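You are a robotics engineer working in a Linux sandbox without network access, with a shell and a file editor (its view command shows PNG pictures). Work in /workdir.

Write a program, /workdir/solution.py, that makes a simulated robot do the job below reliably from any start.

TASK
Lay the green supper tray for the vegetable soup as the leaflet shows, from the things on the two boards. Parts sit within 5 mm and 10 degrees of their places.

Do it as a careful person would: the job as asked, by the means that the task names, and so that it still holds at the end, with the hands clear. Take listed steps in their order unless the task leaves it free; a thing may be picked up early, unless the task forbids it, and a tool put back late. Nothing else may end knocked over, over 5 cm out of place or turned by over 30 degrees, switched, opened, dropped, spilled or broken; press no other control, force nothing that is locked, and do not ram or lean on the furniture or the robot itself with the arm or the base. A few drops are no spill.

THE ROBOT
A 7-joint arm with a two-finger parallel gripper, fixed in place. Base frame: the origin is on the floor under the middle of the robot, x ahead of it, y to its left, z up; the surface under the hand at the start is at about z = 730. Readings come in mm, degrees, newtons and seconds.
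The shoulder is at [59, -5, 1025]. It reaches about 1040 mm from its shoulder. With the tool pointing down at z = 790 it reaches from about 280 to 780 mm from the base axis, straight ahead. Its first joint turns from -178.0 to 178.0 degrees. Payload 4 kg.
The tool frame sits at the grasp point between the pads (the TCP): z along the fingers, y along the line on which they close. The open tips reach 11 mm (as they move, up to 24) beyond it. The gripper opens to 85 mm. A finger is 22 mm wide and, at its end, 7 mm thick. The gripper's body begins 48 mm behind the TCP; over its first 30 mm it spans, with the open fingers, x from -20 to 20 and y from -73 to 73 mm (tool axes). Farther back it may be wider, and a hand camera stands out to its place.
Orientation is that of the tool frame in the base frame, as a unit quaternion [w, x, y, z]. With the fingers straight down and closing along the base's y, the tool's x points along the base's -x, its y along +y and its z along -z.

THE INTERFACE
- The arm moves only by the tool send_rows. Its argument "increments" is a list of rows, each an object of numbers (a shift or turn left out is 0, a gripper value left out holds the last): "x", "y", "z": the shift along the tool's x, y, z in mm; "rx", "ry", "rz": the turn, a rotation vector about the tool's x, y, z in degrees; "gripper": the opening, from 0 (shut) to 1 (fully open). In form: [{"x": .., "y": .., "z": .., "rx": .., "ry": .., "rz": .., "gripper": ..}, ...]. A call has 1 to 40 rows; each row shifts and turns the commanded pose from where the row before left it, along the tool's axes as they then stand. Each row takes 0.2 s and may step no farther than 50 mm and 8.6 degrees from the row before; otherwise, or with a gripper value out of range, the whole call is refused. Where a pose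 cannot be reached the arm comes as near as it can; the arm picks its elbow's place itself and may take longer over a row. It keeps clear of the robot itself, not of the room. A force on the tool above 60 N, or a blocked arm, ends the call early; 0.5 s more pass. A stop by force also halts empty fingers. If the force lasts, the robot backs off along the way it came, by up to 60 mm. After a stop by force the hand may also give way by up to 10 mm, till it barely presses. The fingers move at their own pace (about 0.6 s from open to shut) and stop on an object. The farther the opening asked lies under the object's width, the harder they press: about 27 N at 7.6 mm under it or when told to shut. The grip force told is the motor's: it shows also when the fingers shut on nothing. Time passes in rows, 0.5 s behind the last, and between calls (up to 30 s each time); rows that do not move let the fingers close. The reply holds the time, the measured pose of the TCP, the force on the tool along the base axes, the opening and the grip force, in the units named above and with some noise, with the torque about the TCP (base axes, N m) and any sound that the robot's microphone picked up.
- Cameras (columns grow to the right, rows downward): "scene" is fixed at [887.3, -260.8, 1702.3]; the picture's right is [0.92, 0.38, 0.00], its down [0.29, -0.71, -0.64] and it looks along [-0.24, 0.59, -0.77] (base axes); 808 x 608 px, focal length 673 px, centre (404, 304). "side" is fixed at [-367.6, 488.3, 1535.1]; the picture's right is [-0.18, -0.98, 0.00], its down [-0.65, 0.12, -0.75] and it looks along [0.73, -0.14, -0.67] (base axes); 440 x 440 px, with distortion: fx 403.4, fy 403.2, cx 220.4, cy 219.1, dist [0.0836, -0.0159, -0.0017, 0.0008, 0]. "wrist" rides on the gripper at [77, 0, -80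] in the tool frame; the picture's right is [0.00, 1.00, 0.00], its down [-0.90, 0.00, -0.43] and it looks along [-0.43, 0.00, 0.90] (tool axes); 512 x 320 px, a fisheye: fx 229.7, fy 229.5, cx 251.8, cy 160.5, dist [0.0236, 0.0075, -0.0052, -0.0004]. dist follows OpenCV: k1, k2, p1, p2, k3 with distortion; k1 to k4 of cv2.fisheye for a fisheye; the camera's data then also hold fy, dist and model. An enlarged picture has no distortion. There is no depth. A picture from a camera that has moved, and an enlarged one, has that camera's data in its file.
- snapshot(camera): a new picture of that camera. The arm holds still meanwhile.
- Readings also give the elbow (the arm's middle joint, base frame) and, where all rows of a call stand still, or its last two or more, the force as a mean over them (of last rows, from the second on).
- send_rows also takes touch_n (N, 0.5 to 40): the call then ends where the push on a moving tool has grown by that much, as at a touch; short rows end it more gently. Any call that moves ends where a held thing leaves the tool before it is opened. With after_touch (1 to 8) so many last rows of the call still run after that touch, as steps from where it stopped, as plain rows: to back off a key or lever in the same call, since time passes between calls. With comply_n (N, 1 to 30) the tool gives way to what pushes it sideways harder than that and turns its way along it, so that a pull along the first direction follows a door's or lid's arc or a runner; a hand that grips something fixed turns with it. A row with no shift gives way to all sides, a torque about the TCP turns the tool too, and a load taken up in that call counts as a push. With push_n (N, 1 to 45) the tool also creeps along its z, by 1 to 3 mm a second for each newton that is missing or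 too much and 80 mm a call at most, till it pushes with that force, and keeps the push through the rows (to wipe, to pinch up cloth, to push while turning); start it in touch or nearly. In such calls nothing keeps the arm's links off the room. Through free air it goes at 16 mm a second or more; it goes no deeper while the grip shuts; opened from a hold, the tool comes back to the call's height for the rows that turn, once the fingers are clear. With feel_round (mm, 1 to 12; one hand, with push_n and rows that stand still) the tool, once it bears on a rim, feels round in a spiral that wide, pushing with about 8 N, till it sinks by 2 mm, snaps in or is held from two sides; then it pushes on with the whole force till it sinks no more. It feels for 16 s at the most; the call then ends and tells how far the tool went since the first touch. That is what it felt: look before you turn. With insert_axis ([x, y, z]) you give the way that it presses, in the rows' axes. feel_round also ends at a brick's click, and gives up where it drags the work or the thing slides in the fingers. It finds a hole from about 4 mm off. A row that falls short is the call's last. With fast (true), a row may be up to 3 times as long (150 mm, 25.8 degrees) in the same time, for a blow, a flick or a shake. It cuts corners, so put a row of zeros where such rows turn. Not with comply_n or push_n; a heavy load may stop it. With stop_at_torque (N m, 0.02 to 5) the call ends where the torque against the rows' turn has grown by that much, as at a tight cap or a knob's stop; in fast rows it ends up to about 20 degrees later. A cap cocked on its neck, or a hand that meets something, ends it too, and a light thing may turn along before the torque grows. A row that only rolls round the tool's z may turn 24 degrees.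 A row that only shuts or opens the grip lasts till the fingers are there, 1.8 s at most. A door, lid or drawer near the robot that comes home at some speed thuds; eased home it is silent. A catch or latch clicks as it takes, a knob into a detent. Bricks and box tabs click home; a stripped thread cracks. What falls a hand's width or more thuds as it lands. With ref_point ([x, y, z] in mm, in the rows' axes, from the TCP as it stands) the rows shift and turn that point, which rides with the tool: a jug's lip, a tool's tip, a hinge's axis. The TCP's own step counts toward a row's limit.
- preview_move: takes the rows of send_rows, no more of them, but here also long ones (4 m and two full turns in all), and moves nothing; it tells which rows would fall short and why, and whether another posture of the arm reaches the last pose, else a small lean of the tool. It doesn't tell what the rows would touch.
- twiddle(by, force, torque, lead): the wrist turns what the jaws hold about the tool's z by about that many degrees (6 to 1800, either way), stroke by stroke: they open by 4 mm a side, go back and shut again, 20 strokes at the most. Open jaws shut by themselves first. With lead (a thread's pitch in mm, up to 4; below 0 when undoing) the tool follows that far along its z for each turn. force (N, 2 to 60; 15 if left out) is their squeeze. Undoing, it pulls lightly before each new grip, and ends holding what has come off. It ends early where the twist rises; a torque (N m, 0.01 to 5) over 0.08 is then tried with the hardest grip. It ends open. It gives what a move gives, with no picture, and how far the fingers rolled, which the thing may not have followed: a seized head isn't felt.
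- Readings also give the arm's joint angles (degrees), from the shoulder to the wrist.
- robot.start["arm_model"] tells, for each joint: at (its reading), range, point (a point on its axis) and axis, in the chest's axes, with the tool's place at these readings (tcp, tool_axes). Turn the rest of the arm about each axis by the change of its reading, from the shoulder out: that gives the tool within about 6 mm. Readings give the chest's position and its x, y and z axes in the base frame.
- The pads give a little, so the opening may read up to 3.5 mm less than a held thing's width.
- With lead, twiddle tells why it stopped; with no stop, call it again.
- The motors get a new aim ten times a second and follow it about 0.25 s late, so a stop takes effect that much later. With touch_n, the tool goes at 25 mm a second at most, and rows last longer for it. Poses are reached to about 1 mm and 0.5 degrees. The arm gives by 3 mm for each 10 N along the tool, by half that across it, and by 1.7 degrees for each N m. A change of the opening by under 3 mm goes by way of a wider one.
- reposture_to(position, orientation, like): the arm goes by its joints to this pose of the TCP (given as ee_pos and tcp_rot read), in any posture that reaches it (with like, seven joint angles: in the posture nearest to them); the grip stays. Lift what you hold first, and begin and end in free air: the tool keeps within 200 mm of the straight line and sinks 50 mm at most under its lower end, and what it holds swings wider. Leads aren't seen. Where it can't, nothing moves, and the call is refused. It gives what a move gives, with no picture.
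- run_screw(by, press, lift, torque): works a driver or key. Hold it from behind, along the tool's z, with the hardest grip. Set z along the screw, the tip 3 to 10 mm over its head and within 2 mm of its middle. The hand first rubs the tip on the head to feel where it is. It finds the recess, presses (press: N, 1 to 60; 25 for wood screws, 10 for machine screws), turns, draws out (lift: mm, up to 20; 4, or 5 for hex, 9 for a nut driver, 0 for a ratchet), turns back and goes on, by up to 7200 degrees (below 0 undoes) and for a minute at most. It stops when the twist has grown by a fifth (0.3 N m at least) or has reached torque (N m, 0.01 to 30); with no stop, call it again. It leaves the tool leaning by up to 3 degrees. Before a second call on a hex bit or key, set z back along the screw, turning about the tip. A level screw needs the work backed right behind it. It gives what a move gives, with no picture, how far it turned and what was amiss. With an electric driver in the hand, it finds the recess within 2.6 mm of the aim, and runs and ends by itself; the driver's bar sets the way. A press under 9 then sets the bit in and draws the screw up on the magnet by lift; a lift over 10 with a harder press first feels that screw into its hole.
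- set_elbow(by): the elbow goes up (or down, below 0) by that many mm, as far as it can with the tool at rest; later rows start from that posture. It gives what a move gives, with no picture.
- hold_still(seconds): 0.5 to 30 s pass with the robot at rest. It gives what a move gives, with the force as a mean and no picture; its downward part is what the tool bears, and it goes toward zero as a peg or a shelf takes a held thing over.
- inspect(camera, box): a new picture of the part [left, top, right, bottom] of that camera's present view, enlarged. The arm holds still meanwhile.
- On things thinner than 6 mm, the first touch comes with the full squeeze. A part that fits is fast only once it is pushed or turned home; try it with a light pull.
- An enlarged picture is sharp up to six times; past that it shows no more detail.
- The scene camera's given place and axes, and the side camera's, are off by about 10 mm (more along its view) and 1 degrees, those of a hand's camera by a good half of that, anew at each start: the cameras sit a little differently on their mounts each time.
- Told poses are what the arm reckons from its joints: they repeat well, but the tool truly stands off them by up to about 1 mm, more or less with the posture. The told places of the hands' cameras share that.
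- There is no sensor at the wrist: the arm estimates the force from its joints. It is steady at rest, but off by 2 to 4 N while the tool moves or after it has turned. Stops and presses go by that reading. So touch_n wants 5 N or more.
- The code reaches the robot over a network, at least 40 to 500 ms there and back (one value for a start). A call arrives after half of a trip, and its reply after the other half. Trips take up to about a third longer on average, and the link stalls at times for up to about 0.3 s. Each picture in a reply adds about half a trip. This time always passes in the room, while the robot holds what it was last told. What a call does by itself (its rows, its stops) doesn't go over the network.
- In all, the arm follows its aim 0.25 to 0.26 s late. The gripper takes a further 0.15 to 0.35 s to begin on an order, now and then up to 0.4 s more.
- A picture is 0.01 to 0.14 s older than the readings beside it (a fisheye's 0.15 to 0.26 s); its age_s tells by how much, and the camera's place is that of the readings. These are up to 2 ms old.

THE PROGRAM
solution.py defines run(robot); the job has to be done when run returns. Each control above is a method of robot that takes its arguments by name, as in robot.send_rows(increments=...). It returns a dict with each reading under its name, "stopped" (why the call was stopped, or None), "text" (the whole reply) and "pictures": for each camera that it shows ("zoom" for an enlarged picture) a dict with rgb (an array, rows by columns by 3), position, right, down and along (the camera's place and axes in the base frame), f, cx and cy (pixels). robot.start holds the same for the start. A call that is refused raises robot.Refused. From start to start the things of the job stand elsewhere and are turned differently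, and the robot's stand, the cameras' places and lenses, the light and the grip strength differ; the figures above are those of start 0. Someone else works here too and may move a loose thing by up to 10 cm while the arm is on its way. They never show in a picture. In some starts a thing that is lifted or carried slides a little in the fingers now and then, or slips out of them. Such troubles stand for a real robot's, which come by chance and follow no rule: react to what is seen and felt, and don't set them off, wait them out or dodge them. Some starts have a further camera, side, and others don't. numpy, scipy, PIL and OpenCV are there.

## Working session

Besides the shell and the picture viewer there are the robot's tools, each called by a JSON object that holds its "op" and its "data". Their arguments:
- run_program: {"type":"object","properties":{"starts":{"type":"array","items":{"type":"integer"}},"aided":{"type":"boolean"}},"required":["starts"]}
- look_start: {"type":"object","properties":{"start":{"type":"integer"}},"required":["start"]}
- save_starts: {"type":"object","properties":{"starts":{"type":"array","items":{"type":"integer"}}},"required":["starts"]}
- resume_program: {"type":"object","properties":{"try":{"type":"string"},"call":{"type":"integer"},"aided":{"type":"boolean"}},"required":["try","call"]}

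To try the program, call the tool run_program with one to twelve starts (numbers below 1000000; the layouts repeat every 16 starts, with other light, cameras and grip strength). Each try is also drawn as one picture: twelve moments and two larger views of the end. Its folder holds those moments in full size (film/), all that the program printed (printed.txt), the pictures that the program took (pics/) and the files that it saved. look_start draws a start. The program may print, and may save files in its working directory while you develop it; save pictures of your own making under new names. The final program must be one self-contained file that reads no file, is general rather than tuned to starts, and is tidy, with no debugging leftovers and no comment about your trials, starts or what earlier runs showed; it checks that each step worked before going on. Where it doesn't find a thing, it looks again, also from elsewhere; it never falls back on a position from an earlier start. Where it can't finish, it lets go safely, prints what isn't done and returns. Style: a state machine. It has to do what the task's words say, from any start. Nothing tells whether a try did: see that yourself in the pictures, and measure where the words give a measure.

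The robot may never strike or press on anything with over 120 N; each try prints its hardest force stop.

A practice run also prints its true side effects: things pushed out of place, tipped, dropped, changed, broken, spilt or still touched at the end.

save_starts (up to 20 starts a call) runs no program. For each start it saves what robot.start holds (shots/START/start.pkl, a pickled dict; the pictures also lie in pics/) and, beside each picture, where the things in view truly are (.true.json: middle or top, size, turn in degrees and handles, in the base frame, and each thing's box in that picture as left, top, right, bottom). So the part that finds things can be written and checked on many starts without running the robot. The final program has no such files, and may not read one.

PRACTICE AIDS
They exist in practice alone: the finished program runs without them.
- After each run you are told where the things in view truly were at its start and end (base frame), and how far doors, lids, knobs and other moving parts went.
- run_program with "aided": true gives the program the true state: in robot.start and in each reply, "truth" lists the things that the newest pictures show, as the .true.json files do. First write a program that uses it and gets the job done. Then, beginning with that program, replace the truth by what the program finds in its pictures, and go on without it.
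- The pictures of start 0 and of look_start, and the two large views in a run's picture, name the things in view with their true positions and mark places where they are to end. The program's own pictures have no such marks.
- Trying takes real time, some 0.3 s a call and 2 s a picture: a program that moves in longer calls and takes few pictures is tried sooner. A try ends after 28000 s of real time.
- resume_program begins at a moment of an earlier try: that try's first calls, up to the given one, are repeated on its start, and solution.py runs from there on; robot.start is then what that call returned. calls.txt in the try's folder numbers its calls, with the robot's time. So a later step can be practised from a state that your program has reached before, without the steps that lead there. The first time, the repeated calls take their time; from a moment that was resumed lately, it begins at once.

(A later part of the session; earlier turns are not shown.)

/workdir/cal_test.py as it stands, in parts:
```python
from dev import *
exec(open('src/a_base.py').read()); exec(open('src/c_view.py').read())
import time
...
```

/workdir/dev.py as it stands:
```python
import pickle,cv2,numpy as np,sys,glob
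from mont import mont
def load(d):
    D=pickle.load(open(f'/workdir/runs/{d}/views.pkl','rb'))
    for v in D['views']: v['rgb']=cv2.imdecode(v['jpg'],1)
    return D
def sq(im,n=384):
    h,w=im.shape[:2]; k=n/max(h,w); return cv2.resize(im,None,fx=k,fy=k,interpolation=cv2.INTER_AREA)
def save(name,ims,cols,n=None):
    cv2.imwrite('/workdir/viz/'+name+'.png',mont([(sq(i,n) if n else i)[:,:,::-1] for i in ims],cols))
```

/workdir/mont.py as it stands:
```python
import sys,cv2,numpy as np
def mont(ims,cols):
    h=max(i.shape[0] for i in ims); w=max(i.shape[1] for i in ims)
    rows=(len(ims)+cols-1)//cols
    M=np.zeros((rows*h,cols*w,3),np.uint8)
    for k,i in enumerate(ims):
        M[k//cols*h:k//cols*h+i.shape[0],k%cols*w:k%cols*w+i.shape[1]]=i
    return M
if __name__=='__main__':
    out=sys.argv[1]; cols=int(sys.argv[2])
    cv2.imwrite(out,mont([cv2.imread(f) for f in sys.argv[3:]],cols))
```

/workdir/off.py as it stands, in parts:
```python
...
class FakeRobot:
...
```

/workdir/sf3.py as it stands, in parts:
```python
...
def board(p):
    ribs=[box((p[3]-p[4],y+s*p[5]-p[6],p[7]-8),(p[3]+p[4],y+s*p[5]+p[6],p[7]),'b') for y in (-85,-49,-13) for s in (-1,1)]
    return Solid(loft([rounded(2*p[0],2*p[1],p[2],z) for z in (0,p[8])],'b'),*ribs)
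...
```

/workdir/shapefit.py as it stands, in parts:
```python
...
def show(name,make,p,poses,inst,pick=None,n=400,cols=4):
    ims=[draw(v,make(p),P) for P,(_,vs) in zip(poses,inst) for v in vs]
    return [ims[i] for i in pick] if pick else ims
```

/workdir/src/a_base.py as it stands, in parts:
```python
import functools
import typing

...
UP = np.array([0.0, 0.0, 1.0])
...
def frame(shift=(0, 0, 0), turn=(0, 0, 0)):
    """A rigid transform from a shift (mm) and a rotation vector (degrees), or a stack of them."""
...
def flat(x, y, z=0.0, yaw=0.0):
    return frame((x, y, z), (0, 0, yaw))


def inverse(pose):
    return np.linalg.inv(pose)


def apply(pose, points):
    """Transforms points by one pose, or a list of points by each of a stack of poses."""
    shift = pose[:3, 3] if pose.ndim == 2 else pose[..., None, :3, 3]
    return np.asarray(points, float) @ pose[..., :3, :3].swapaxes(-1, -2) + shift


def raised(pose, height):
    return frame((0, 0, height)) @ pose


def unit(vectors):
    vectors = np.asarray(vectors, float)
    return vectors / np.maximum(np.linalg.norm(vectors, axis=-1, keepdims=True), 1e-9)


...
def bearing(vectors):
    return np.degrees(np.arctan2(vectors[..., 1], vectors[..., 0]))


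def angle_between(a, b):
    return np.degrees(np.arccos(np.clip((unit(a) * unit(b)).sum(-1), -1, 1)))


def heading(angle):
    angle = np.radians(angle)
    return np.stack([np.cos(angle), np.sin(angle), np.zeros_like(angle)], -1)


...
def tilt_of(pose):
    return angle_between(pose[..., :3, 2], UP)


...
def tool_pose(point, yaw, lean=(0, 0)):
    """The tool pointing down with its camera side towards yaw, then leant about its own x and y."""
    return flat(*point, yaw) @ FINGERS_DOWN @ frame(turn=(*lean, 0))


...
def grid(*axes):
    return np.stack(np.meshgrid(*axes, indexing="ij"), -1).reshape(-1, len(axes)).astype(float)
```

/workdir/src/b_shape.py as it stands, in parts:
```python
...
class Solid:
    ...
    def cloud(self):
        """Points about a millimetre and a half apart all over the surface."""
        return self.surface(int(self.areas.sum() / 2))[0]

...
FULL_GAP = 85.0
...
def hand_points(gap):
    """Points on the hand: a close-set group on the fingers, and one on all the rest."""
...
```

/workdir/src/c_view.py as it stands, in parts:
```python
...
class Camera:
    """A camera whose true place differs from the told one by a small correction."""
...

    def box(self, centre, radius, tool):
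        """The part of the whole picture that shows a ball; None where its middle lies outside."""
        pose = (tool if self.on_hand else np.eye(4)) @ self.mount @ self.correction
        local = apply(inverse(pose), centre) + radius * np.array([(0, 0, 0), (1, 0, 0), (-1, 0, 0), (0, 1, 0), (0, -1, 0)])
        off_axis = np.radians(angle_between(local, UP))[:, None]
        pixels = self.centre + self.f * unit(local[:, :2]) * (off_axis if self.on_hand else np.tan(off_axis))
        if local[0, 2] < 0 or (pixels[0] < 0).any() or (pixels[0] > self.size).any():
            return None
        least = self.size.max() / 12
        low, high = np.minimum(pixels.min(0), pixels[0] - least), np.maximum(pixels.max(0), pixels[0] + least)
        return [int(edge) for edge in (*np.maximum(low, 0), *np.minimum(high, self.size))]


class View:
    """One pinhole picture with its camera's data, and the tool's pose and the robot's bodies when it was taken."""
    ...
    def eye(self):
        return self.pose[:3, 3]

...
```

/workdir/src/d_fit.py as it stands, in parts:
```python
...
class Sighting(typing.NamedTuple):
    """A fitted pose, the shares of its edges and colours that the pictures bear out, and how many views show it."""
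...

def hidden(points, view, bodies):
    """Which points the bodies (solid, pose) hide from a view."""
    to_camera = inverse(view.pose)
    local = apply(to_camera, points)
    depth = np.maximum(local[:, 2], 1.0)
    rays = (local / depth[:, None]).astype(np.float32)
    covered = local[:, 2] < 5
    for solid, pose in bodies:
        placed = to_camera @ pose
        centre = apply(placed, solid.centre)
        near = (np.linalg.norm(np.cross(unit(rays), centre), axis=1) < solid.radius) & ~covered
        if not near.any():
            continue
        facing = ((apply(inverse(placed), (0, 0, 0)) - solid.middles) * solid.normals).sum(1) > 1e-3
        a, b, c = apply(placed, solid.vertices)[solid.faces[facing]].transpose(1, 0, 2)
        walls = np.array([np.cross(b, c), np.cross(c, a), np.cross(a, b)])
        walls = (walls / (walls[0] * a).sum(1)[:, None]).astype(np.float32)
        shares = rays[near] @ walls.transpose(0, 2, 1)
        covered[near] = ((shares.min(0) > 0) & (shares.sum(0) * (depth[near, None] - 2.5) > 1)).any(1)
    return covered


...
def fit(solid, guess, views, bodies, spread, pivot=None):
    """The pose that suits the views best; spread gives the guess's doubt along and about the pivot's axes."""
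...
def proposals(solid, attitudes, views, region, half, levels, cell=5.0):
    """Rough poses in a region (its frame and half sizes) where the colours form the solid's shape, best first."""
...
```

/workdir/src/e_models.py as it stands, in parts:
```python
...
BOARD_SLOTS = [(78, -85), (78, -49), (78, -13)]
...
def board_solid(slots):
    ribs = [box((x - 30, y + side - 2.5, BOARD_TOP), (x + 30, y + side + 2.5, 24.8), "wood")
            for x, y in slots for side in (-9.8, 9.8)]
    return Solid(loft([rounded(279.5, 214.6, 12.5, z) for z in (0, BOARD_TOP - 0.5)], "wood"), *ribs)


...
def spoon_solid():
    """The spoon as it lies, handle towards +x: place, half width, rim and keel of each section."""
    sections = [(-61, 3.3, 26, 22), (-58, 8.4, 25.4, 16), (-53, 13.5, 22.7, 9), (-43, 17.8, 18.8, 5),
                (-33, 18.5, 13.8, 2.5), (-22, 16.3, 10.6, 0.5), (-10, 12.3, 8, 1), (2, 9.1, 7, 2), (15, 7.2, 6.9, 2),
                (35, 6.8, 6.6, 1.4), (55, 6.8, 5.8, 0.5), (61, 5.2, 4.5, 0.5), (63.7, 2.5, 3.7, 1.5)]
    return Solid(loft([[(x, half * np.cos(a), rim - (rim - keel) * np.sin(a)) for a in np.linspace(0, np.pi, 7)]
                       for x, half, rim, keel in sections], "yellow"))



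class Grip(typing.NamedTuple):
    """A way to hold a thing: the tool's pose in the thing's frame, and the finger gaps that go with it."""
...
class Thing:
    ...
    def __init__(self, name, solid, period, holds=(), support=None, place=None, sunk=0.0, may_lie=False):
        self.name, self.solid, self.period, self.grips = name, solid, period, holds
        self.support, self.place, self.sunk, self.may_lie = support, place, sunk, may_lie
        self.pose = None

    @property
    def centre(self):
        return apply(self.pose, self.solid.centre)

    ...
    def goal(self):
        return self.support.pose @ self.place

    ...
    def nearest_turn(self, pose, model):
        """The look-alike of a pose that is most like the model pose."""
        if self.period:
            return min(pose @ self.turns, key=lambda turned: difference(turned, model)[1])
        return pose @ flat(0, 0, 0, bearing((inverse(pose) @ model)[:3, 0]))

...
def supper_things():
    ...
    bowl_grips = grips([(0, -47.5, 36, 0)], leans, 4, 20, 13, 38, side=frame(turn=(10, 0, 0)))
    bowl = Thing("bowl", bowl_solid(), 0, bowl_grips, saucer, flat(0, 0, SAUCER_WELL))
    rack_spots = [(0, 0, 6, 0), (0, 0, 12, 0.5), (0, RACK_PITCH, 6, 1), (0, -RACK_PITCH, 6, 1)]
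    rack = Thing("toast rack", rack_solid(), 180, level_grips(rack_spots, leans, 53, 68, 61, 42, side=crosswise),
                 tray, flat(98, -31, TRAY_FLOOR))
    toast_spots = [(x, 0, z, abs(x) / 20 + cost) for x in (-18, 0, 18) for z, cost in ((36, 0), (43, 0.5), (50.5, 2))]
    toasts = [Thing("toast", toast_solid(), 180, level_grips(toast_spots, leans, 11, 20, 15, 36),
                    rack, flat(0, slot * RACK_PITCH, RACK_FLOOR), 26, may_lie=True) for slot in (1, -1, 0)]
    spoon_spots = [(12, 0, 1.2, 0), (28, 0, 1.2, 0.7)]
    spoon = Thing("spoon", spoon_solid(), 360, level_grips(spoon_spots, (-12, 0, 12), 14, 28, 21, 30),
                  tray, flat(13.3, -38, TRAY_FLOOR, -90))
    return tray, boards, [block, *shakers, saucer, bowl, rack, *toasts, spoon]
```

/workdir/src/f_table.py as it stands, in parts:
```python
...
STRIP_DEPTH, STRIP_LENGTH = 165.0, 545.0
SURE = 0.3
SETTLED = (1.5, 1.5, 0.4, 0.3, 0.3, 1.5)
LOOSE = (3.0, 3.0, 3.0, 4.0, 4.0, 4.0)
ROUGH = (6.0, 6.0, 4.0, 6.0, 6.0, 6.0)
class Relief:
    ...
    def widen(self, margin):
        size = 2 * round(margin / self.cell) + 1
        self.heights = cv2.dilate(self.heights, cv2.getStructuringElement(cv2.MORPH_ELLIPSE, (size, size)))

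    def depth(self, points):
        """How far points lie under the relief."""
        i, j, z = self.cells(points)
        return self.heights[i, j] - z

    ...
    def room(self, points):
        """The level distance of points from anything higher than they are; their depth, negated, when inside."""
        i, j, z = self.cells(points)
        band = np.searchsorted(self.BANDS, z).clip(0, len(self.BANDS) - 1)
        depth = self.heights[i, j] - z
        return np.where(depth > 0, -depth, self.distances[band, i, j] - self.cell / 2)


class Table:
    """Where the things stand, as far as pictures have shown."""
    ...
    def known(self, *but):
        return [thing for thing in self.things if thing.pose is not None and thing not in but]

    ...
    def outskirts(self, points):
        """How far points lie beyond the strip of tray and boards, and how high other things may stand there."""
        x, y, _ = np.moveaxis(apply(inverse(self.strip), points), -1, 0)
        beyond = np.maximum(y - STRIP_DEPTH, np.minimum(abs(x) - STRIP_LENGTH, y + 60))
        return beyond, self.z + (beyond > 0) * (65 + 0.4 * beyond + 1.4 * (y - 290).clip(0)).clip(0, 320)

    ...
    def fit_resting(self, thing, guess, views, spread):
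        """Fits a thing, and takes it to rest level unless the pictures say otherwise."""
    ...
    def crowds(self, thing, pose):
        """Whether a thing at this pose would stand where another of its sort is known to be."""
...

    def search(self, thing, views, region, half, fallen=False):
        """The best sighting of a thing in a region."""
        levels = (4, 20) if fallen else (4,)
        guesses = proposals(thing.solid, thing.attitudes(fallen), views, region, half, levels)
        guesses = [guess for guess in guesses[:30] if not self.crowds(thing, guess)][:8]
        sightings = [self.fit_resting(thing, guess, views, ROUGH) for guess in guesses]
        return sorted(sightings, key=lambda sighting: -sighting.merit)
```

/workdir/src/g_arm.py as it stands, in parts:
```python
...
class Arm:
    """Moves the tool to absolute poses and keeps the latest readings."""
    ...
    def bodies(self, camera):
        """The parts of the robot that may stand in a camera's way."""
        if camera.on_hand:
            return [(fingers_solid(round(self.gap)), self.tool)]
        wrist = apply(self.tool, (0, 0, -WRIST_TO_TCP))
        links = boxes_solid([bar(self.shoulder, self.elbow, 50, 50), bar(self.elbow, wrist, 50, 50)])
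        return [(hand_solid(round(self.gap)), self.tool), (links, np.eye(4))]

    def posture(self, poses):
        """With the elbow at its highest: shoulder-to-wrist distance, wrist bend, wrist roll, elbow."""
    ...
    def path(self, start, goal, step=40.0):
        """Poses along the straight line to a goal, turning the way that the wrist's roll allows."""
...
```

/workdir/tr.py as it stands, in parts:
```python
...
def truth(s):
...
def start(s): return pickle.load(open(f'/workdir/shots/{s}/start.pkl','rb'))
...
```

```bash
cd /workdir && python3 tr.py | cut -c1-330; python3 - <<'E'
from dev import *
D=load('008_start0')
print([(i,v['tag'],v['cam']) for i,v in enumerate(D['views']) if 'toast half' in v['tag']])
ims=[v['rgb'] for v in D['views'] if 'toast half' in v['tag'] and ('held' in v['tag'] or 'end' in v['tag'])]
save('t',ims[:15],5,320)
E
```

```text
0 tray [461.0, 402.0, 738.0] -43.0 toastyaw -45.0 robot in tray fr [ -42. -610.] True
     block [303, 52] z9 0|olive [319, -21] z9 75|salt p [205, 182] z-0 -71|pepper [342, -149] z-0 117|almond [213, -86] z9 -126|saucer [-397, 16] z9 -3|bowl [-254, 43] z9 2|rack [-255, -98] z8 87|t1 [407, -67] z9 0|spoon [-387, -93] z1 -3 T23|board0 [328, -18] z-0 0
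1 tray [469.0, -71.0, 738.0] -91.0 toastyaw -88.0 robot in tray fr [ -87. -466.] True
     block [311, 88] z9 0|olive [189, 217] z0 -140|salt p [353, 190] z-0 -28|pepper [235, -84] z8 148|almond [314, 14] z9 147|saucer [-473, 124] z9 92|bowl [-313, 181] z0 -89|rack [-288, 2] z8 -65|t1 [413, -31] z9 0|spoon [-432, -48] z1 1 T23|board0 [-377, 23] z-0 1
2 tray [547.0, -86.0, 738.0] -84.0 toastyaw -90.0 robot in tray fr [ -86. -547.] True
     block [344, 110] z8 -72 T5|olive [304, -69] z9 125|salt p [216, 193] z-0 159|pepper [227, 135] z-0 82|almond [520, -74] z0 -141|saucer [-468, 53] z9 87|bowl [-296, 83] z9 -142|rack [-260, -65] z8 -79|t1 [412, -54] z9 0|spoon [-404, -79] z1 14 T23|board0 [334, -5] z-0 0
3 tray [453.0, 407.0, 738.0] -43.0 toastyaw -45.0 robot in tray fr [ -33. -608.] True
     block [313, 54] z9 0|olive [266, -113] z9 -112|salt p [337, -154] z-0 -134|pepper [247, -22] z8 -30|almond [190, 240] z0 -167|saucer [-409, 40] z9 -114|bowl [-240, 160] z0 -1|rack [-260, -105] z8 23|t1 [416, -65] z9 0|spoon [-379, -78] z1 -1 T23|board0 [337, -16] z-0 0
4 tray [447.0, 320.0, 738.0] -45.0 toastyaw -45.0 robot in tray fr [ -90. -542.] True
     block [305, 70] z9 0|olive [325, 230] z0 129|salt p [193, -25] z8 -65|pepper [365, -132] z-0 -47|almond [286, -91] z9 -62|saucer [-422, 97] z9 22|bowl [-251, 46] z9 1|rack [-249, -62] z8 91|t1 [408, -49] z9 0|spoon [-380, -67] z1 1 T23|board0 [-325, 4] z-0 1
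5 tray [363.0, 311.0, 738.0] -43.0 toastyaw -46.0 robot in tray fr [ -28. -477.] True
     block [302, 68] z9 0|olive [196, 243] z0 3|salt p [269, 235] z-0 -165|pepper [332, 202] z-0 -150|almond [201, -6] z9 168|saucer [-419, 103] z9 166|bowl [-262, 107] z9 -20|rack [-271, -43] z8 91|t1 [405, -50] z9 0|spoon [-402, -47] z1 1 T23|board0 [-347, 24] z-0 1
6 tray [482.0, 279.0, 738.0] -43.0 toastyaw -45.0 robot in tray fr [-144. -538.] True
     block [297, 75] z9 0|olive [204, 236] z0 50|salt p [259, -44] z8 60|pepper [303, -120] z-0 30|almond [511, -6] z0 91|saucer [-463, 73] z9 13|bowl [-284, 175] z0 -120|rack [-284, -88] z8 -179|t1 [400, -44] z9 0|spoon [-402, -68] z1 -7 T23|board0 [322, 5] z-0 0|bread  [41, 257] z10 0 T10
7 tray [512.0, 234.0, 738.0] -45.0 toastyaw -45.0 robot in tray fr [-197. -528.] True
     block [339, 139] z7 -167 T8|olive [265, 2] z9 137|salt p [275, -121] z0 127|pepper [198, 223] z-0 -77|almond [240, -54] z9 -88|saucer [-514, 64] z6 169 T10|bowl [-279, 78] z9 11|rack [-259, -27] z8 101|t1 [401, -35] z9 0|spoon [-387, -54] z1 11 T23|board0 [-346, 25] z-0 11
8 tray [420.0, 305.0, 738.0] -45.0 toastyaw -45.0 robot in tray fr [ -81. -513.] True
     block [291, 149] z0 18|olive [288, -119] z9 43|salt p [250, 41] z8 128|pepper [413, -151] z-0 26|almond [313, -24] z9 -45|saucer [-416, 40] z9 -162|bowl [-264, 13] z9 3|rack [-223, -119] z8 33|t1 [416, -70] z9 0|spoon [-389, -103] z1 3 T23|bread  [53, 233] z10 0 T10
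9 tray [465.0, 286.0, 738.0] -50.0 toastyaw -38.0 robot in tray fr [-190. -512.] True
     block [322, 32] z9 0|olive [246, 167] z0 -63|salt p [251, -100] z8 5|pepper [462, 35] z8 -74|almond [323, -135] z9 38|saucer [-449, 152] z8 -3 T16|bowl [-260, 130] z9 -145|rack [-262, -65] z8 158|t1 [425, -87] z9 0|spoon [-404, -32] z1 -3 T23|board0 [347, -38] z-0 0
10 tray [484.0, -46.0, 738.0] -89.0 toastyaw -90.0 robot in tray fr [ -46. -484.] True
     block [297, 144] z7 -49 T4|olive [214, 3] z9 0|salt p [509, -58] z-0 85|pepper [251, -131] z0 -118|almond [422, 84] z9 138|saucer [-414, 136] z6 167 T12|bowl [-246, -12] z9 -106|rack [-426, 16] z8 -83|t1 [402, -41] z9 0|spoon [-390, -52] z1 4 T23|board0 [324, 8] z-0 0
11 tray [438.0, 386.0, 738.0] -45.0 toastyaw -45.0 robot in tray fr [ -37. -583.] True
     block [251, 71] z9 102|olive [502, -100] z0 -67|salt p [223, -66] z8 0|pepper [446, 95] z8 -61|almond [337, 76] z9 -179|saucer [-463, 73] z9 -165|bowl [-276, 106] z9 48|rack [-222, -71] z8 23|t1 [412, -40] z9 0|spoon [-380, -75] z1 6 T23
12 tray [474.0, 269.0, 738.0] -48.0 toastyaw -45.0 robot in tray fr [-145. -525.] True
     block [315, 155] z7 -100 T4|olive [193, 202] z0 -112|salt p [395, -121] z-0 39|pepper [224, -4] z8 162|almond [512, -109] z0 -136|saucer [-478, 42] z9 -31|bowl [-279, 192] z0 104|rack [-252, -19] z8 -15|t1 [403, -33] z9 0|spoon [-393, -71] z1 7 T23|board0 [325, 17] z-0 0
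13 tray [518.0, -101.0, 738.0] -90.0 toastyaw -90.0 robot in tray fr [-101. -518.] True
     block [294, 94] z9 0|olive [224, 28] z9 140|salt p [502, -2] z0 -106|pepper [200, -61] z8 -118|almond [309, -63] z9 81|saucer [-474, 98] z7 -82 T14|bowl [-271, 160] z5 14 T13|rack [-327, 29] z8 88|t1 [397, -25] z9 0|spoon [-388, -35] z1 -2 T23|bread  [34, 277] z10 0 T10
14 tray [513.0, 172.0, 738.0] -44.0 toastyaw -45.0 robot in tray fr [-241. -484.] True
     block [366, 79] z9 160|olive [312, -26] z9 160|salt p [226, -95] z8 154|pepper [479, -121] z-0 100|almond [289, -118] z0 -60|saucer [-413, 112] z8 -135 T16|bowl [-250, 35] z9 -2|rack [-239, -71] z8 -87|t1 [407, -41] z9 0|spoon [-385, -71] z1 -2 T23|bread  [43, 261] z10 0 T10
15 tray [373.0, 350.0, 738.0] -45.0 toastyaw -45.0 robot in tray fr [ -16. -511.] True
     block [328, 51] z9 0|olive [259, -33] z9 -115|salt p [247, 161] z-0 158|pepper [298, -122] z8 -151|almond [537, -63] z0 167|saucer [-406, 58] z9 -3|bowl [-247, 93] z9 -72|rack [-265, -56] z8 87|t1 [431, -68] z9 0|spoon [-396, -51] z1 -3 T23|board0 [-336, 16] z-0 -3
{'green supper tray': {(320.0, 215.0, 16.0)}, 'cruet block': {(200.0, 54.0, 26.0)}, 'olive oil cruet': {(36.0, 36.0, 116.0)}, 'salt pot': {(31.0, 31.0, 61.0)}, 'pepper pot': {(31.0, 31.0, 61.0)}, 'almond oil cruet': {(36.0, 36.0, 116.0)}, 'yellow saucer': {(122.0, 122.0, 20.0)}, 'yellow bowl': {(104.0, 104.0, 54.0)}, 'toast rack
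[(96, 'toast half1 shut', 'wrist'), (97, 'toast half1 shut', 'scene'), (98, 'toast half1 shut', 'side'), (99, 'toast half1 held', 'wrist'), (100, 'toast half1 held', 'scene'), (101, 'toast half1 held', 'side'), (102, 'toast half1 down', 'wrist'), (103, 'toast half1 down', 'scene'), (104, 'toast half1 down', 'side'), (105, 'toast half1 end', 'wrist'), (106, 'toast half1 end', 'scene'), (107, 'toast half1 end', 'side'), (108, 'toast half0 shut', 'wrist'), (109, 'toast half0 shut', 'scene'), (110, 'toast half0 shut', 'side'), (111, 'toast half0 held', 'wrist'), (112, 'toast half0 held', 'scene'), (113, 'toast half0 held', 'side'), (114, 'toast half0 down', 'wrist'), (115, 'toast half0 down', 'scene'), (116, 'toast half0 down', 'side'), (117, 'toast half0 end', 'wrist'), (118, 'toast half0 end', 'scene'), (119, 'toast half0 end', 'side'), (120, 'toast half2 shut', 'wrist'), (121, 'toast half2 shut', 'scene'), (122, 'toast half2 shut', 'side'), (123, 'toast half2 held', 'wrist'), (124, 'toast half2 held', 'scene'), (125, 'toast half2 held', 'side'), (126, 'toast half2 down', 'wrist'), (127, 'toast half2 down', 'scene'), (128, 'toast half2 down', 'side'), (129, 'toast half2 end', 'wrist'), (130, 'toast half2 end', 'scene'), (131, 'toast half2 end', 'side')]
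```

View /workdir/viz/t.png

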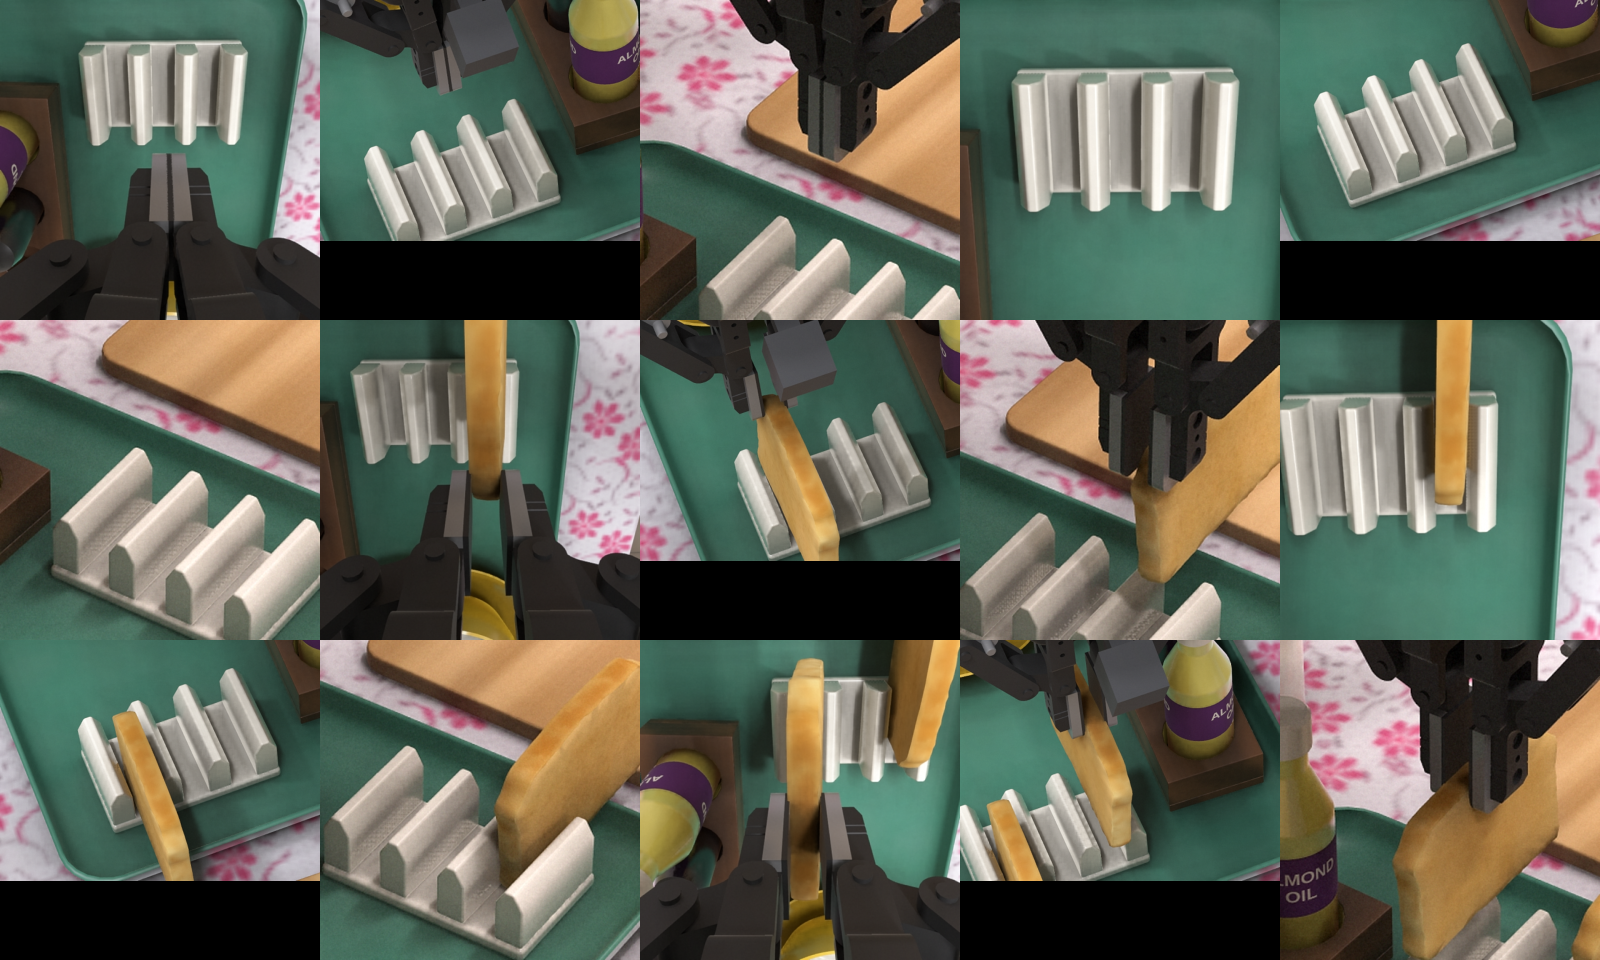

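```bash
cd /workdir && python3 - <<'E'
import re
def sub(f,a,b,n=1):
    s=open(f).read(); assert a in s,(f,a); open(f,'w').write(s.replace(a,b) if n==0 else s.replace(a,b,n))
sub('src/a_base.py','import functools\n','import collections\nimport enum\nimport functools\n')
# hidden() takes the camera's pose
sub('src/d_fit.py','''def hidden(points, view, bodies):
    """Which points the bodies (solid, pose) hide from a view."""
    to_camera = inverse(view.pose)''','''def hidden(points, camera_pose, bodies):
    """Which points the bodies (solid, pose) hide from a camera."""
    to_camera = inverse(camera_pose)''')
for f in ('src/d_fit.py','src/f_table.py'):
    s=open(f).read(); s=re.sub(r'(~hidden\(.*?), view, ',r'\1, view.pose, ',s); open(f,'w').write(s)
sub('src/c_view.py','''    def box(self, centre, radius, tool):
        """The part of the whole picture that shows a ball; None where its middle lies outside."""
        pose = (tool if self.on_hand else np.eye(4)) @ self.mount @ self.correction
        local = apply(inverse(pose), centre) + radius * np.array([(0, 0, 0), (1, 0, 0), (-1, 0, 0), (0, 1, 0), (0, -1, 0)])
''','''    def pose(self, tool):
        return (tool if self.on_hand else np.eye(4)) @ self.mount @ self.correction

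    def box(self, centre, radius, tool):
        """The part of the whole picture that shows a ball; None where its middle lies outside."""
        local = apply(inverse(self.pose(tool)), centre)
        local = local + min(radius, 0.9 * local[2]) * np.r_[[(0, 0, 0)], heading(np.arange(0, 360, 90))]
''')
sub('src/c_view.py','-1e-9)\n\n\n\n','-1e-9)\n\n\n')
sub('src/e_models.py','"yellow"))\n\n\n\nclass','"yellow"))\n\n\nclass')
sub('src/e_models.py','        self.pose = None\n','        self.pose, self.laid = None, False\n')
sub('src/e_models.py','spoon_spots = [(12, 0, 1.2, 0), (28, 0, 1.2, 0.7)]','spoon_spots = [(12, 0, 0.8, 0), (28, 0, 0.8, 0.7)]')
s=open('src/f_table.py').read()
i=s.index('    def search(self')
s=s[:i]+'''    def search(self, thing, views, region, half, fallen=False):
        """The best sighting of a thing in a region."""
        levels, attitudes = (4, 20) if fallen and thing.support else (4,), thing.attitudes(fallen)
        if thing in self.boards:
            attitudes = np.array([flat(0, 0, 0, yaw) for yaw in range(-24, 25, 8)])
        guesses = proposals(thing.solid, attitudes, views, region, half, levels)
        guesses = [guess for guess in guesses[:30] if not self.crowds(thing, guess)][:8 if thing.support else 2]
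        sightings = [self.fit_resting(thing, guess, views, ROUGH) for guess in guesses]
        sightings = [sighting for sighting in sightings if not self.crowds(thing, sighting.pose)]
        return max(sightings, key=lambda sighting: sighting.merit, default=Sighting(region))

    def riders(self, thing):
        """The laid parts that stand on a thing."""
        return [rider for part in self.parts if part.laid and part.support is thing
                for rider in (part, *self.riders(part))]

    def put(self, thing, pose):
        """Notes where a thing is; what stands on it goes along."""
        if thing.pose is not None:
            pose = thing.nearest_turn(pose, thing.pose)
            for rider in self.riders(thing):
                rider.pose = pose @ inverse(thing.pose) @ rider.pose
        thing.pose = pose

    def take_stock(self, views):
        """Finds the tray, the boards and the parts in views of the whole strip."""
        for thing in self.things:
            thing.pose = None
        for thing in self.things:
            sighting = self.search(thing, views, self.strip @ flat(0, 50), STRIP_REACH)
            if sighting.merit > FAINT:
                thing.pose = thing.nearest_turn(sighting.pose, self.strip)
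        if any(thing.pose is None for thing in (self.tray, *self.boards)):
            return False
        left, right = sorted(self.boards, key=lambda board: apply(inverse(self.strip), board.centre)[0])
        middle = (left.centre + self.tray.centre + right.centre) / 3
        self.strip = flat(*middle[:2], self.z, bearing(right.centre - left.centre))
        right.solid = board_solid(BOARD_SLOTS)
        return True

    def track(self, thing, views):
        """Brings a thing's pose up to date; returns whether the views show it."""
        sighting = self.fit_resting(thing, thing.pose, views, LOOSE)
        if sighting.merit < 1.5 * SURE:
            other = self.search(thing, views, flat(*thing.centre[:2], self.z), (130, 130), fallen=True)
            sighting = other if other.merit > 1.25 * sighting.merit else sighting
        if sighting.merit > SURE:
            self.put(thing, sighting.pose)
        return sighting.merit > SURE

    def watch(self, views, centre, radius, *but):
        """Checks that the things round a point are still where they were, as far as the views show."""
        for thing in self.known(*but, *self.boards):
            if np.linalg.norm(thing.centre - centre) < radius:
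                sighting = self.fit(thing, thing.pose, views, SETTLED)
                if sighting.seen > 0.6 and sighting.merit < SURE:
                    self.track(thing, views)
'''
s=s.replace('SURE = 0.3\n','STRIP_REACH = (580.0, 240.0)\nFAINT, SURE = 0.12, 0.27\n')
open('src/f_table.py','w').write(s)
E
cat > src/h_eyes.py <<'E'
# ---------------------------------------------------------------- looking

SIGHT = unit([-0.24, 0.0, 0.97])
ATTITUDES = np.array([tool_pose((0, 0, 0), yaw, lean)
                      for yaw, *lean in grid(range(0, 360, 15), range(-30, 31, 10), range(-40, 51, 10))])


class Eyes:
    """Takes enlarged pictures, and finds tool poses from which the hand's camera sees a point well."""

    def __init__(self, robot, arm):
        self.robot, self.arm = robot, arm
        cameras = [Camera(name, picture, arm.tool) for name, picture in robot.start["pictures"].items()]
        self.wrist = next(camera for camera in cameras if camera.on_hand)
        self.fixed = [camera for camera in cameras if not camera.on_hand]

    def picture(self, camera, box):
        picture = self.robot.inspect(camera=camera.name, box=box)["pictures"]["zoom"]
        return View(picture, camera, self.arm.tool, self.arm.bodies(camera))

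    def zoom(self, camera, centre, radius):
        box = camera.box(centre, radius, self.arm.tool)
        return [self.picture(camera, box)] if box else []

    def blocked(self, camera, centre, radius):
        """The share of a level patch that the arm hides from a fixed camera."""
        patch = centre + radius * grid(np.linspace(-0.7, 0.7, 7), np.linspace(-0.7, 0.7, 7), [0])
        return hidden(patch, camera.pose(self.arm.tool), self.arm.bodies(camera)).mean()

    def look(self, centre, radius):
        """Views of a ball from the hand's camera and from each fixed one that the arm leaves a fair sight."""
        clear = [camera for camera in self.fixed if self.blocked(camera, centre, radius) < 0.6]
        return [view for camera in (self.wrist, *clear) for view in self.zoom(camera, centre, radius)]

    def glance(self):
        """Wide views from all cameras."""
        ahead = apply(self.wrist.pose(self.arm.tool), (0, -60, 300))
        return self.zoom(self.wrist, ahead, 270) + [self.picture(camera, [0, 0, *camera.size.tolist()])
                                                    for camera in self.fixed]

    def vantage(self, table, target, distance, direction, roll):
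        """An easy, safe tool pose that looks at a target in about that direction and with about that wrist roll."""
        poses = ATTITUDES.copy()
        sights = poses[:, :3, :3] @ SIGHT
        poses[:, :3, 3] = target - distance * sights - poses[:, :3, :3] @ self.wrist.mount[:3, 3]
        points = apply(poses, hand_points(FULL_GAP)[0][::30]), apply(poses, hand_points(FULL_GAP)[1][::30])
        points = np.concatenate(points, axis=1)
        lack = (np.maximum(table.outskirts(points)[1] + 20, table.z + HEADROOM) - points[..., 2]).max(1).clip(0)
        poses[:, :3, 3] -= (lack / -np.minimum(sights[:, 2], -0.3))[:, None] * sights
        costs = angle_between(sights, direction) / 10 + abs(self.arm.posture(poses)[2] - roll) / 40
        costs += 4 * self.arm.strain(poses) ** 2 + lack / 30 + (180 - tilt_of(poses)) / 60
        return poses[costs.argmin()]


E
cat > src/i_plan.py <<'E'
# ---------------------------------------------------------------- planning

HEADROOM, CLEARANCE, HOVER = 150.0, 16.0, 14.0
HOPELESS = 30.0


class Plan(typing.NamedTuple):
    """How to hold a part, and the turn about its axis with which it goes into its place."""
    grip: Grip
    turn: np.ndarray
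    cost: float


def hindrance(arm, table, relief, tools, gap, run_up):
    """How awkward it is for the arm, and how tight for the hand, to come to each of the tool poses."""
    ways = tools[:, None] @ frame(grid([0], [0], np.linspace(-run_up, 0, 4)))
    strain = np.max([arm.strain(tools), arm.strain(raised(tools, 100)), arm.strain(raised(ways[:, 0], 50))], axis=0)
    costs = 4 * strain ** 2 + 20 * (strain - 1).clip(0) + ((180 - tilt_of(tools) - 55).clip(0) / 10) ** 2
    easy = costs < HOPELESS
    fingers, rest = hand_points(round(gap))
    fingers, rest = apply(ways[easy], fingers), apply(ways[easy][:, ::3], rest) - 4 * UP
    costs[easy] += ((5 - relief.room(fingers).min((1, 2))).clip(0) / 2.5) ** 2
    costs[easy] += ((14 - relief.room(rest).min((1, 2))).clip(0) / 6) ** 2
    costs[easy] += (table.outskirts(rest[:, :, ::5])[1] - rest[:, :, ::5, 2]).max((1, 2)).clip(0) / 15
    return costs


def choose_grip(arm, table, part, failed=()):
    """The grip that suits both where a part stands and its place, avoiding tool poses that have failed."""
    reliefs = [table.relief(pose[:3, 3], 300, 1.5, part) for pose in (part.pose, part.goal)]
    turns, plans = part.turns, []
    for grip in part.grips:
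        if plans and grip.cost > min(plan.cost for plan in plans):
            continue
        picks, places = part.pose @ turns @ grip.pose, part.goal @ turns @ grip.pose
        costs = grip.cost + hindrance(arm, table, reliefs[0], picks, grip.opening, grip.run_up)[:, None]
        for tool in failed:
            costs += 3 * (angle_between(picks[:, :3, :3].swapaxes(1, 2), tool[:3, :3].T).max(1) < 20)[:, None]
        if plans and costs.min() > min(plan.cost for plan in plans):
            continue
        costs = costs + hindrance(arm, table, reliefs[1], places, grip.release, grip.run_up)
        swing = abs(arm.posture(picks)[2][:, None] - arm.posture(places)[2]) / 90
        costs += swing * (0.3 + (180 - tilt_of(places)) / 30)
        if part.period or table.riders(part):
            spin = angle_between((part.pose @ turns)[:, None, :3, 0], (part.goal @ turns)[:, :3, 0])
            costs += (spin - 90).clip(0) / (1 if table.riders(part) else 20)
        i, j = np.unravel_index(costs.argmin(), costs.shape)
        plans.append(Plan(grip._replace(pose=turns[i] @ grip.pose), turns[j] @ inverse(turns[i]), costs[i, j]))
    return min(plans, key=lambda plan: plan.cost)


def route(arm, table, goal, load=None):
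    """Poses that rise and pass over everything on the way, ending above a goal; load is the part in the hand."""
    step = 25.0 if load else 40.0
    line = np.array([arm.aim] + arm.path(arm.aim, goal, step))
    body = np.concatenate(hand_points(round(arm.gap)))[::2]
    if load:
        body = np.r_[body, apply(inverse(arm.tool) @ load.pose, load.solid.cloud[::15])]
    points = apply(line, body)
    lack = table.outskirts(points)[1] - points[..., 2] + CLEARANCE
    if load:
        half = abs(line[-1] - line[0])[:2, 3].max() / 2 + 300
        relief = table.relief(line[:, :3, 3].mean(0), half, 4, load, *table.riders(load))
        relief.widen(16)
        lack = np.maximum(lack, relief.depth(points) + CLEARANCE)
    else:
        lack = np.maximum(lack, table.z + HEADROOM - points[..., 2])
    heights = line[:, 2, 3] + lack.max(1).clip(0)
    if load:
        heights = ndimage.maximum_filter1d(heights, 3)
    line[:, 2, 3] = np.minimum(np.maximum.accumulate(heights), np.maximum.accumulate(heights[::-1])[::-1])
    poses, here = [], arm.aim[:3, 3]
    for pose in line:
        way = here - pose[:3, 3]
        count = int(np.ceil(np.linalg.norm(way) / (step + 8)))
        poses += [frame(way * left / count) @ pose for left in reversed(range(count))] or [pose]
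        here = pose[:3, 3]
    return poses


E
cat > plan1.py <<'E'
from off import *
def world(s):
    arm=Arm(FakeRobot(TR.start(s%16))); tb=Table(730.); P=pickle.load(open(f'/tmp/poses{s}.pkl','rb'))
    T=TR.truth(s%16); F=flat(*T['green supper tray']['centre'][:2],730,T['green supper tray']['yaw'])
    for t,p in zip(tb.things,P): t.pose=t.nearest_turn(p,F)
    left,right=sorted(tb.boards,key=lambda b:apply(inverse(F),b.centre)[0]); right.solid=board_solid(BOARD_SLOTS)
    tb.strip=flat(*((left.centre+tb.tray.centre+right.centre)/3)[:2],730,bearing(right.centre-left.centre))
    return arm,tb
if __name__=='__main__':
  out={}
  for s in map(int,sys.argv[1:]):
    arm,tb=world(s); t0=time.time()
    for k,p in enumerate(tb.parts):
        pl=choose_grip(arm,tb,p); A=p.pose@pl.grip.pose; B=p.goal@pl.turn@pl.grip.pose
        arm.aim=arm.tool=A; arm.gap=pl.grip.width; arm.reading=dict(arm.reading); arm.reading['joint angles']=[0]*6+[arm.posture(A)[2]]
        R=np.array(route(arm,tb,raised(B,p.sunk+HOVER),p)); h=(R@inverse(pl.grip.pose))[:,2,3].max()-730
        out.setdefault((k,p.name),[]).append(f"{pl.cost:.1f} L{180-tilt_of(A):.0f} s{arm.strain(R).max():.1f} h{h:.0f}")
        p.pose=p.goal; p.laid=True
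  out[(0,'time')]=[f'{time.time()-t0:.0f}']
  for k in out: print(k[1][:6].ljust(6),'|'.join(x.ljust(18) for x in out[k]))
E
python3 plan1.py 16 17 18 19 20 21 22 23 & python3 plan1.py 24 25 26 27 28 29 30 31 > /tmp/o2; wait; cat /tmp/o2
```

```text
cruet  4.4 L15 s0.2 h177 |0.9 L15 s0.0 h31  |1.4 L26 s0.1 h108 |0.4 L15 s0.0 h31  |0.2 L0 s0.0 h30   |0.1 L0 s0.0 h84   |0.4 L15 s0.0 h31  |4.4 L29 s0.4 h92  
salt p 2.8 L30 s0.0 h116 |0.9 L15 s0.0 h48  |1.9 L15 s0.2 h99  |0.0 L0 s0.0 h141  |0.0 L0 s0.0 h44   |2.9 L15 s0.2 h124 |0.0 L1 s0.0 h45   |0.0 L0 s0.0 h141  
pepper 0.5 L16 s0.0 h140 |0.2 L15 s0.0 h79  |0.3 L16 s0.0 h83  |0.0 L1 s0.0 h78   |0.0 L1 s0.0 h140  |2.0 L16 s0.0 h104 |0.0 L1 s0.0 h80   |3.1 L31 s0.1 h106 
olive  1.7 L30 s0.2 h161 |0.4 L15 s0.0 h88  |0.0 L0 s0.0 h89   |0.2 L15 s0.0 h88  |1.9 L30 s0.2 h113 |1.0 L15 s0.0 h119 |1.7 L30 s0.0 h114 |0.1 L0 s0.0 h89   
almond 0.2 L15 s0.0 h83  |0.0 L0 s0.0 h78   |0.5 L15 s0.0 h83  |2.8 L30 s0.4 h121 |0.0 L0 s0.0 h84   |0.0 L0 s0.0 h83   |1.2 L30 s0.0 h83  |0.0 L0 s0.0 h85   
saucer 26.9 L50 s1.6 h336|0.0 L50 s0.4 h108 |0.2 L50 s0.0 h80  |0.2 L50 s0.0 h70  |0.9 L50 s0.0 h81  |1.0 L50 s1.8 h90  |0.1 L50 s0.0 h80  |0.4 L41 s0.1 h86  
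bowl   17.8 L10 s2.0 h336|0.2 L10 s0.0 h96  |0.0 L10 s0.0 h65  |0.7 L18 s0.0 h128 |0.0 L10 s0.0 h37  |0.0 L10 s0.0 h106 |0.3 L10 s0.0 h112 |0.0 L10 s0.0 h60  
toast  20.6 L0 s0.0 h336 |4.3 L0 s0.4 h78   |1.8 L0 s0.2 h78   |1.1 L0 s0.0 h78   |1.7 L0 s0.2 h77   |3.3 L0 s0.6 h78   |2.0 L0 s0.4 h78   |1.6 L0 s0.1 h79   
toast  1.0 L1 s0.0 h81   |1.0 L1 s0.0 h49   |0.3 L0 s0.0 h83   |1.0 L0 s0.0 h81   |1.6 L0 s0.1 h49   |0.3 L15 s0.0 h83  |1.7 L45 s0.0 h52  |1.8 L45 s0.1 h78  
toast  0.4 L15 s0.0 h81  |0.8 L0 s0.1 h49   |0.3 L0 s0.0 h50   |0.4 L15 s0.0 h49  |0.1 L0 s0.0 h77   |0.3 L15 s0.0 h50  |0.2 L0 s0.0 h79   |1.3 L30 s0.0 h50  
toast  2.4 L15 s0.0 h81  |3.1 L0 s0.0 h80   |2.6 L15 s0.0 h82  |2.6 L15 s0.0 h81  |2.9 L15 s0.0 h81  |2.3 L15 s0.0 h82  |2.5 L15 s0.0 h82  |2.5 L15 s0.0 h81  
spoon  42.8 L0 s0.8 h335 |22.7 L12 s0.0 h102|20.6 L12 s0.0 h77 |20.0 L12 s0.0 h77 |20.8 L12 s0.0 h76 |19.9 L12 s0.0 h77 |19.5 L12 s0.0 h77 |21.3 L12 s0.0 h78 
time   6                 
cruet  3.7 L15 s0.0 h159 |0.5 L15 s0.0 h32  |0.6 L12 s0.0 h113 |1.7 L15 s0.0 h82  |2.4 L12 s0.2 h136 |0.4 L15 s0.0 h141 |5.1 L45 s0.5 h102 |0.1 L0 s0.0 h82   
salt p 1.7 L15 s0.0 h114 |0.0 L0 s0.0 h46   |0.3 L15 s0.0 h141 |0.0 L0 s0.0 h44   |0.0 L1 s0.0 h84   |1.2 L30 s0.1 h141 |0.0 L1 s0.0 h45   |0.2 L15 s0.0 h44  
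pepper 0.6 L15 s0.0 h141 |1.5 L30 s0.1 h83  |0.2 L16 s0.0 h79  |1.2 L30 s0.0 h141 |0.0 L1 s0.0 h81   |0.0 L1 s0.0 h79   |1.1 L31 s0.1 h141 |0.1 L15 s0.0 h109 
olive  0.7 L15 s0.1 h129 |1.1 L30 s0.1 h98  |0.0 L0 s0.0 h106  |0.2 L15 s0.0 h88  |1.0 L30 s0.0 h97  |0.0 L0 s0.0 h88   |0.2 L15 s0.0 h88  |0.0 L0 s0.0 h87   
almond 0.0 L0 s0.0 h88   |0.0 L0 s0.0 h82   |0.4 L15 s0.0 h78  |0.2 L15 s0.0 h82  |0.4 L15 s0.0 h83  |0.0 L0 s0.0 h82   |0.0 L0 s0.0 h82   |0.2 L15 s0.0 h83  
saucer 20.8 L50 s1.6 h336|1.4 L42 s0.3 h86  |21.6 L53 s1.0 h343|0.4 L50 s0.2 h79  |0.0 L50 s0.0 h69  |1.0 L36 s0.0 h81  |0.8 L52 s0.0 h110 |1.0 L50 s0.3 h84  
bowl   9.1 L32 s0.1 h322 |0.0 L10 s0.0 h70  |13.3 L18 s0.2 h336|0.2 L10 s0.0 h58  |0.3 L10 s0.0 h112 |0.5 L11 s0.0 h112 |0.0 L10 s0.0 h41  |0.0 L10 s0.0 h57  
toast  7.1 L0 s0.5 h141  |2.7 L0 s0.4 h78   |22.4 L0 s0.6 h336 |1.1 L0 s0.0 h78   |1.7 L0 s0.2 h77   |1.8 L0 s0.2 h143  |3.3 L30 s0.8 h78  |2.7 L0 s0.2 h77   
toast  0.3 L0 s0.0 h81   |1.9 L45 s0.2 h70  |0.6 L0 s0.0 h50   |1.5 L45 s0.0 h51  |0.3 L3 s0.0 h82   |1.1 L0 s0.0 h49   |1.8 L15 s0.0 h82  |0.4 L15 s0.0 h81  
toast  0.2 L0 s0.0 h49   |0.8 L15 s0.0 h80  |0.3 L15 s0.0 h82  |1.1 L0 s0.0 h82   |0.7 L15 s0.0 h82  |1.2 L15 s0.1 h49  |1.9 L30 s0.3 h81  |0.3 L15 s0.0 h49  
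toast  2.5 L15 s0.0 h81  |2.6 L15 s0.0 h82  |2.7 L15 s0.0 h81  |2.5 L15 s0.0 h81  |2.5 L15 s0.0 h81  |2.7 L15 s0.0 h81  |2.9 L15 s0.0 h81  |2.5 L15 s0.0 h80  
spoon  39.0 L12 s0.3 h331|21.2 L12 s0.0 h77 |42.1 L12 s0.4 h335|21.1 L12 s0.0 h77 |21.1 L12 s0.0 h76 |19.9 L12 s0.0 h77 |20.5 L12 s0.1 h77 |20.7 L12 s0.0 h76 
time   5                 
```

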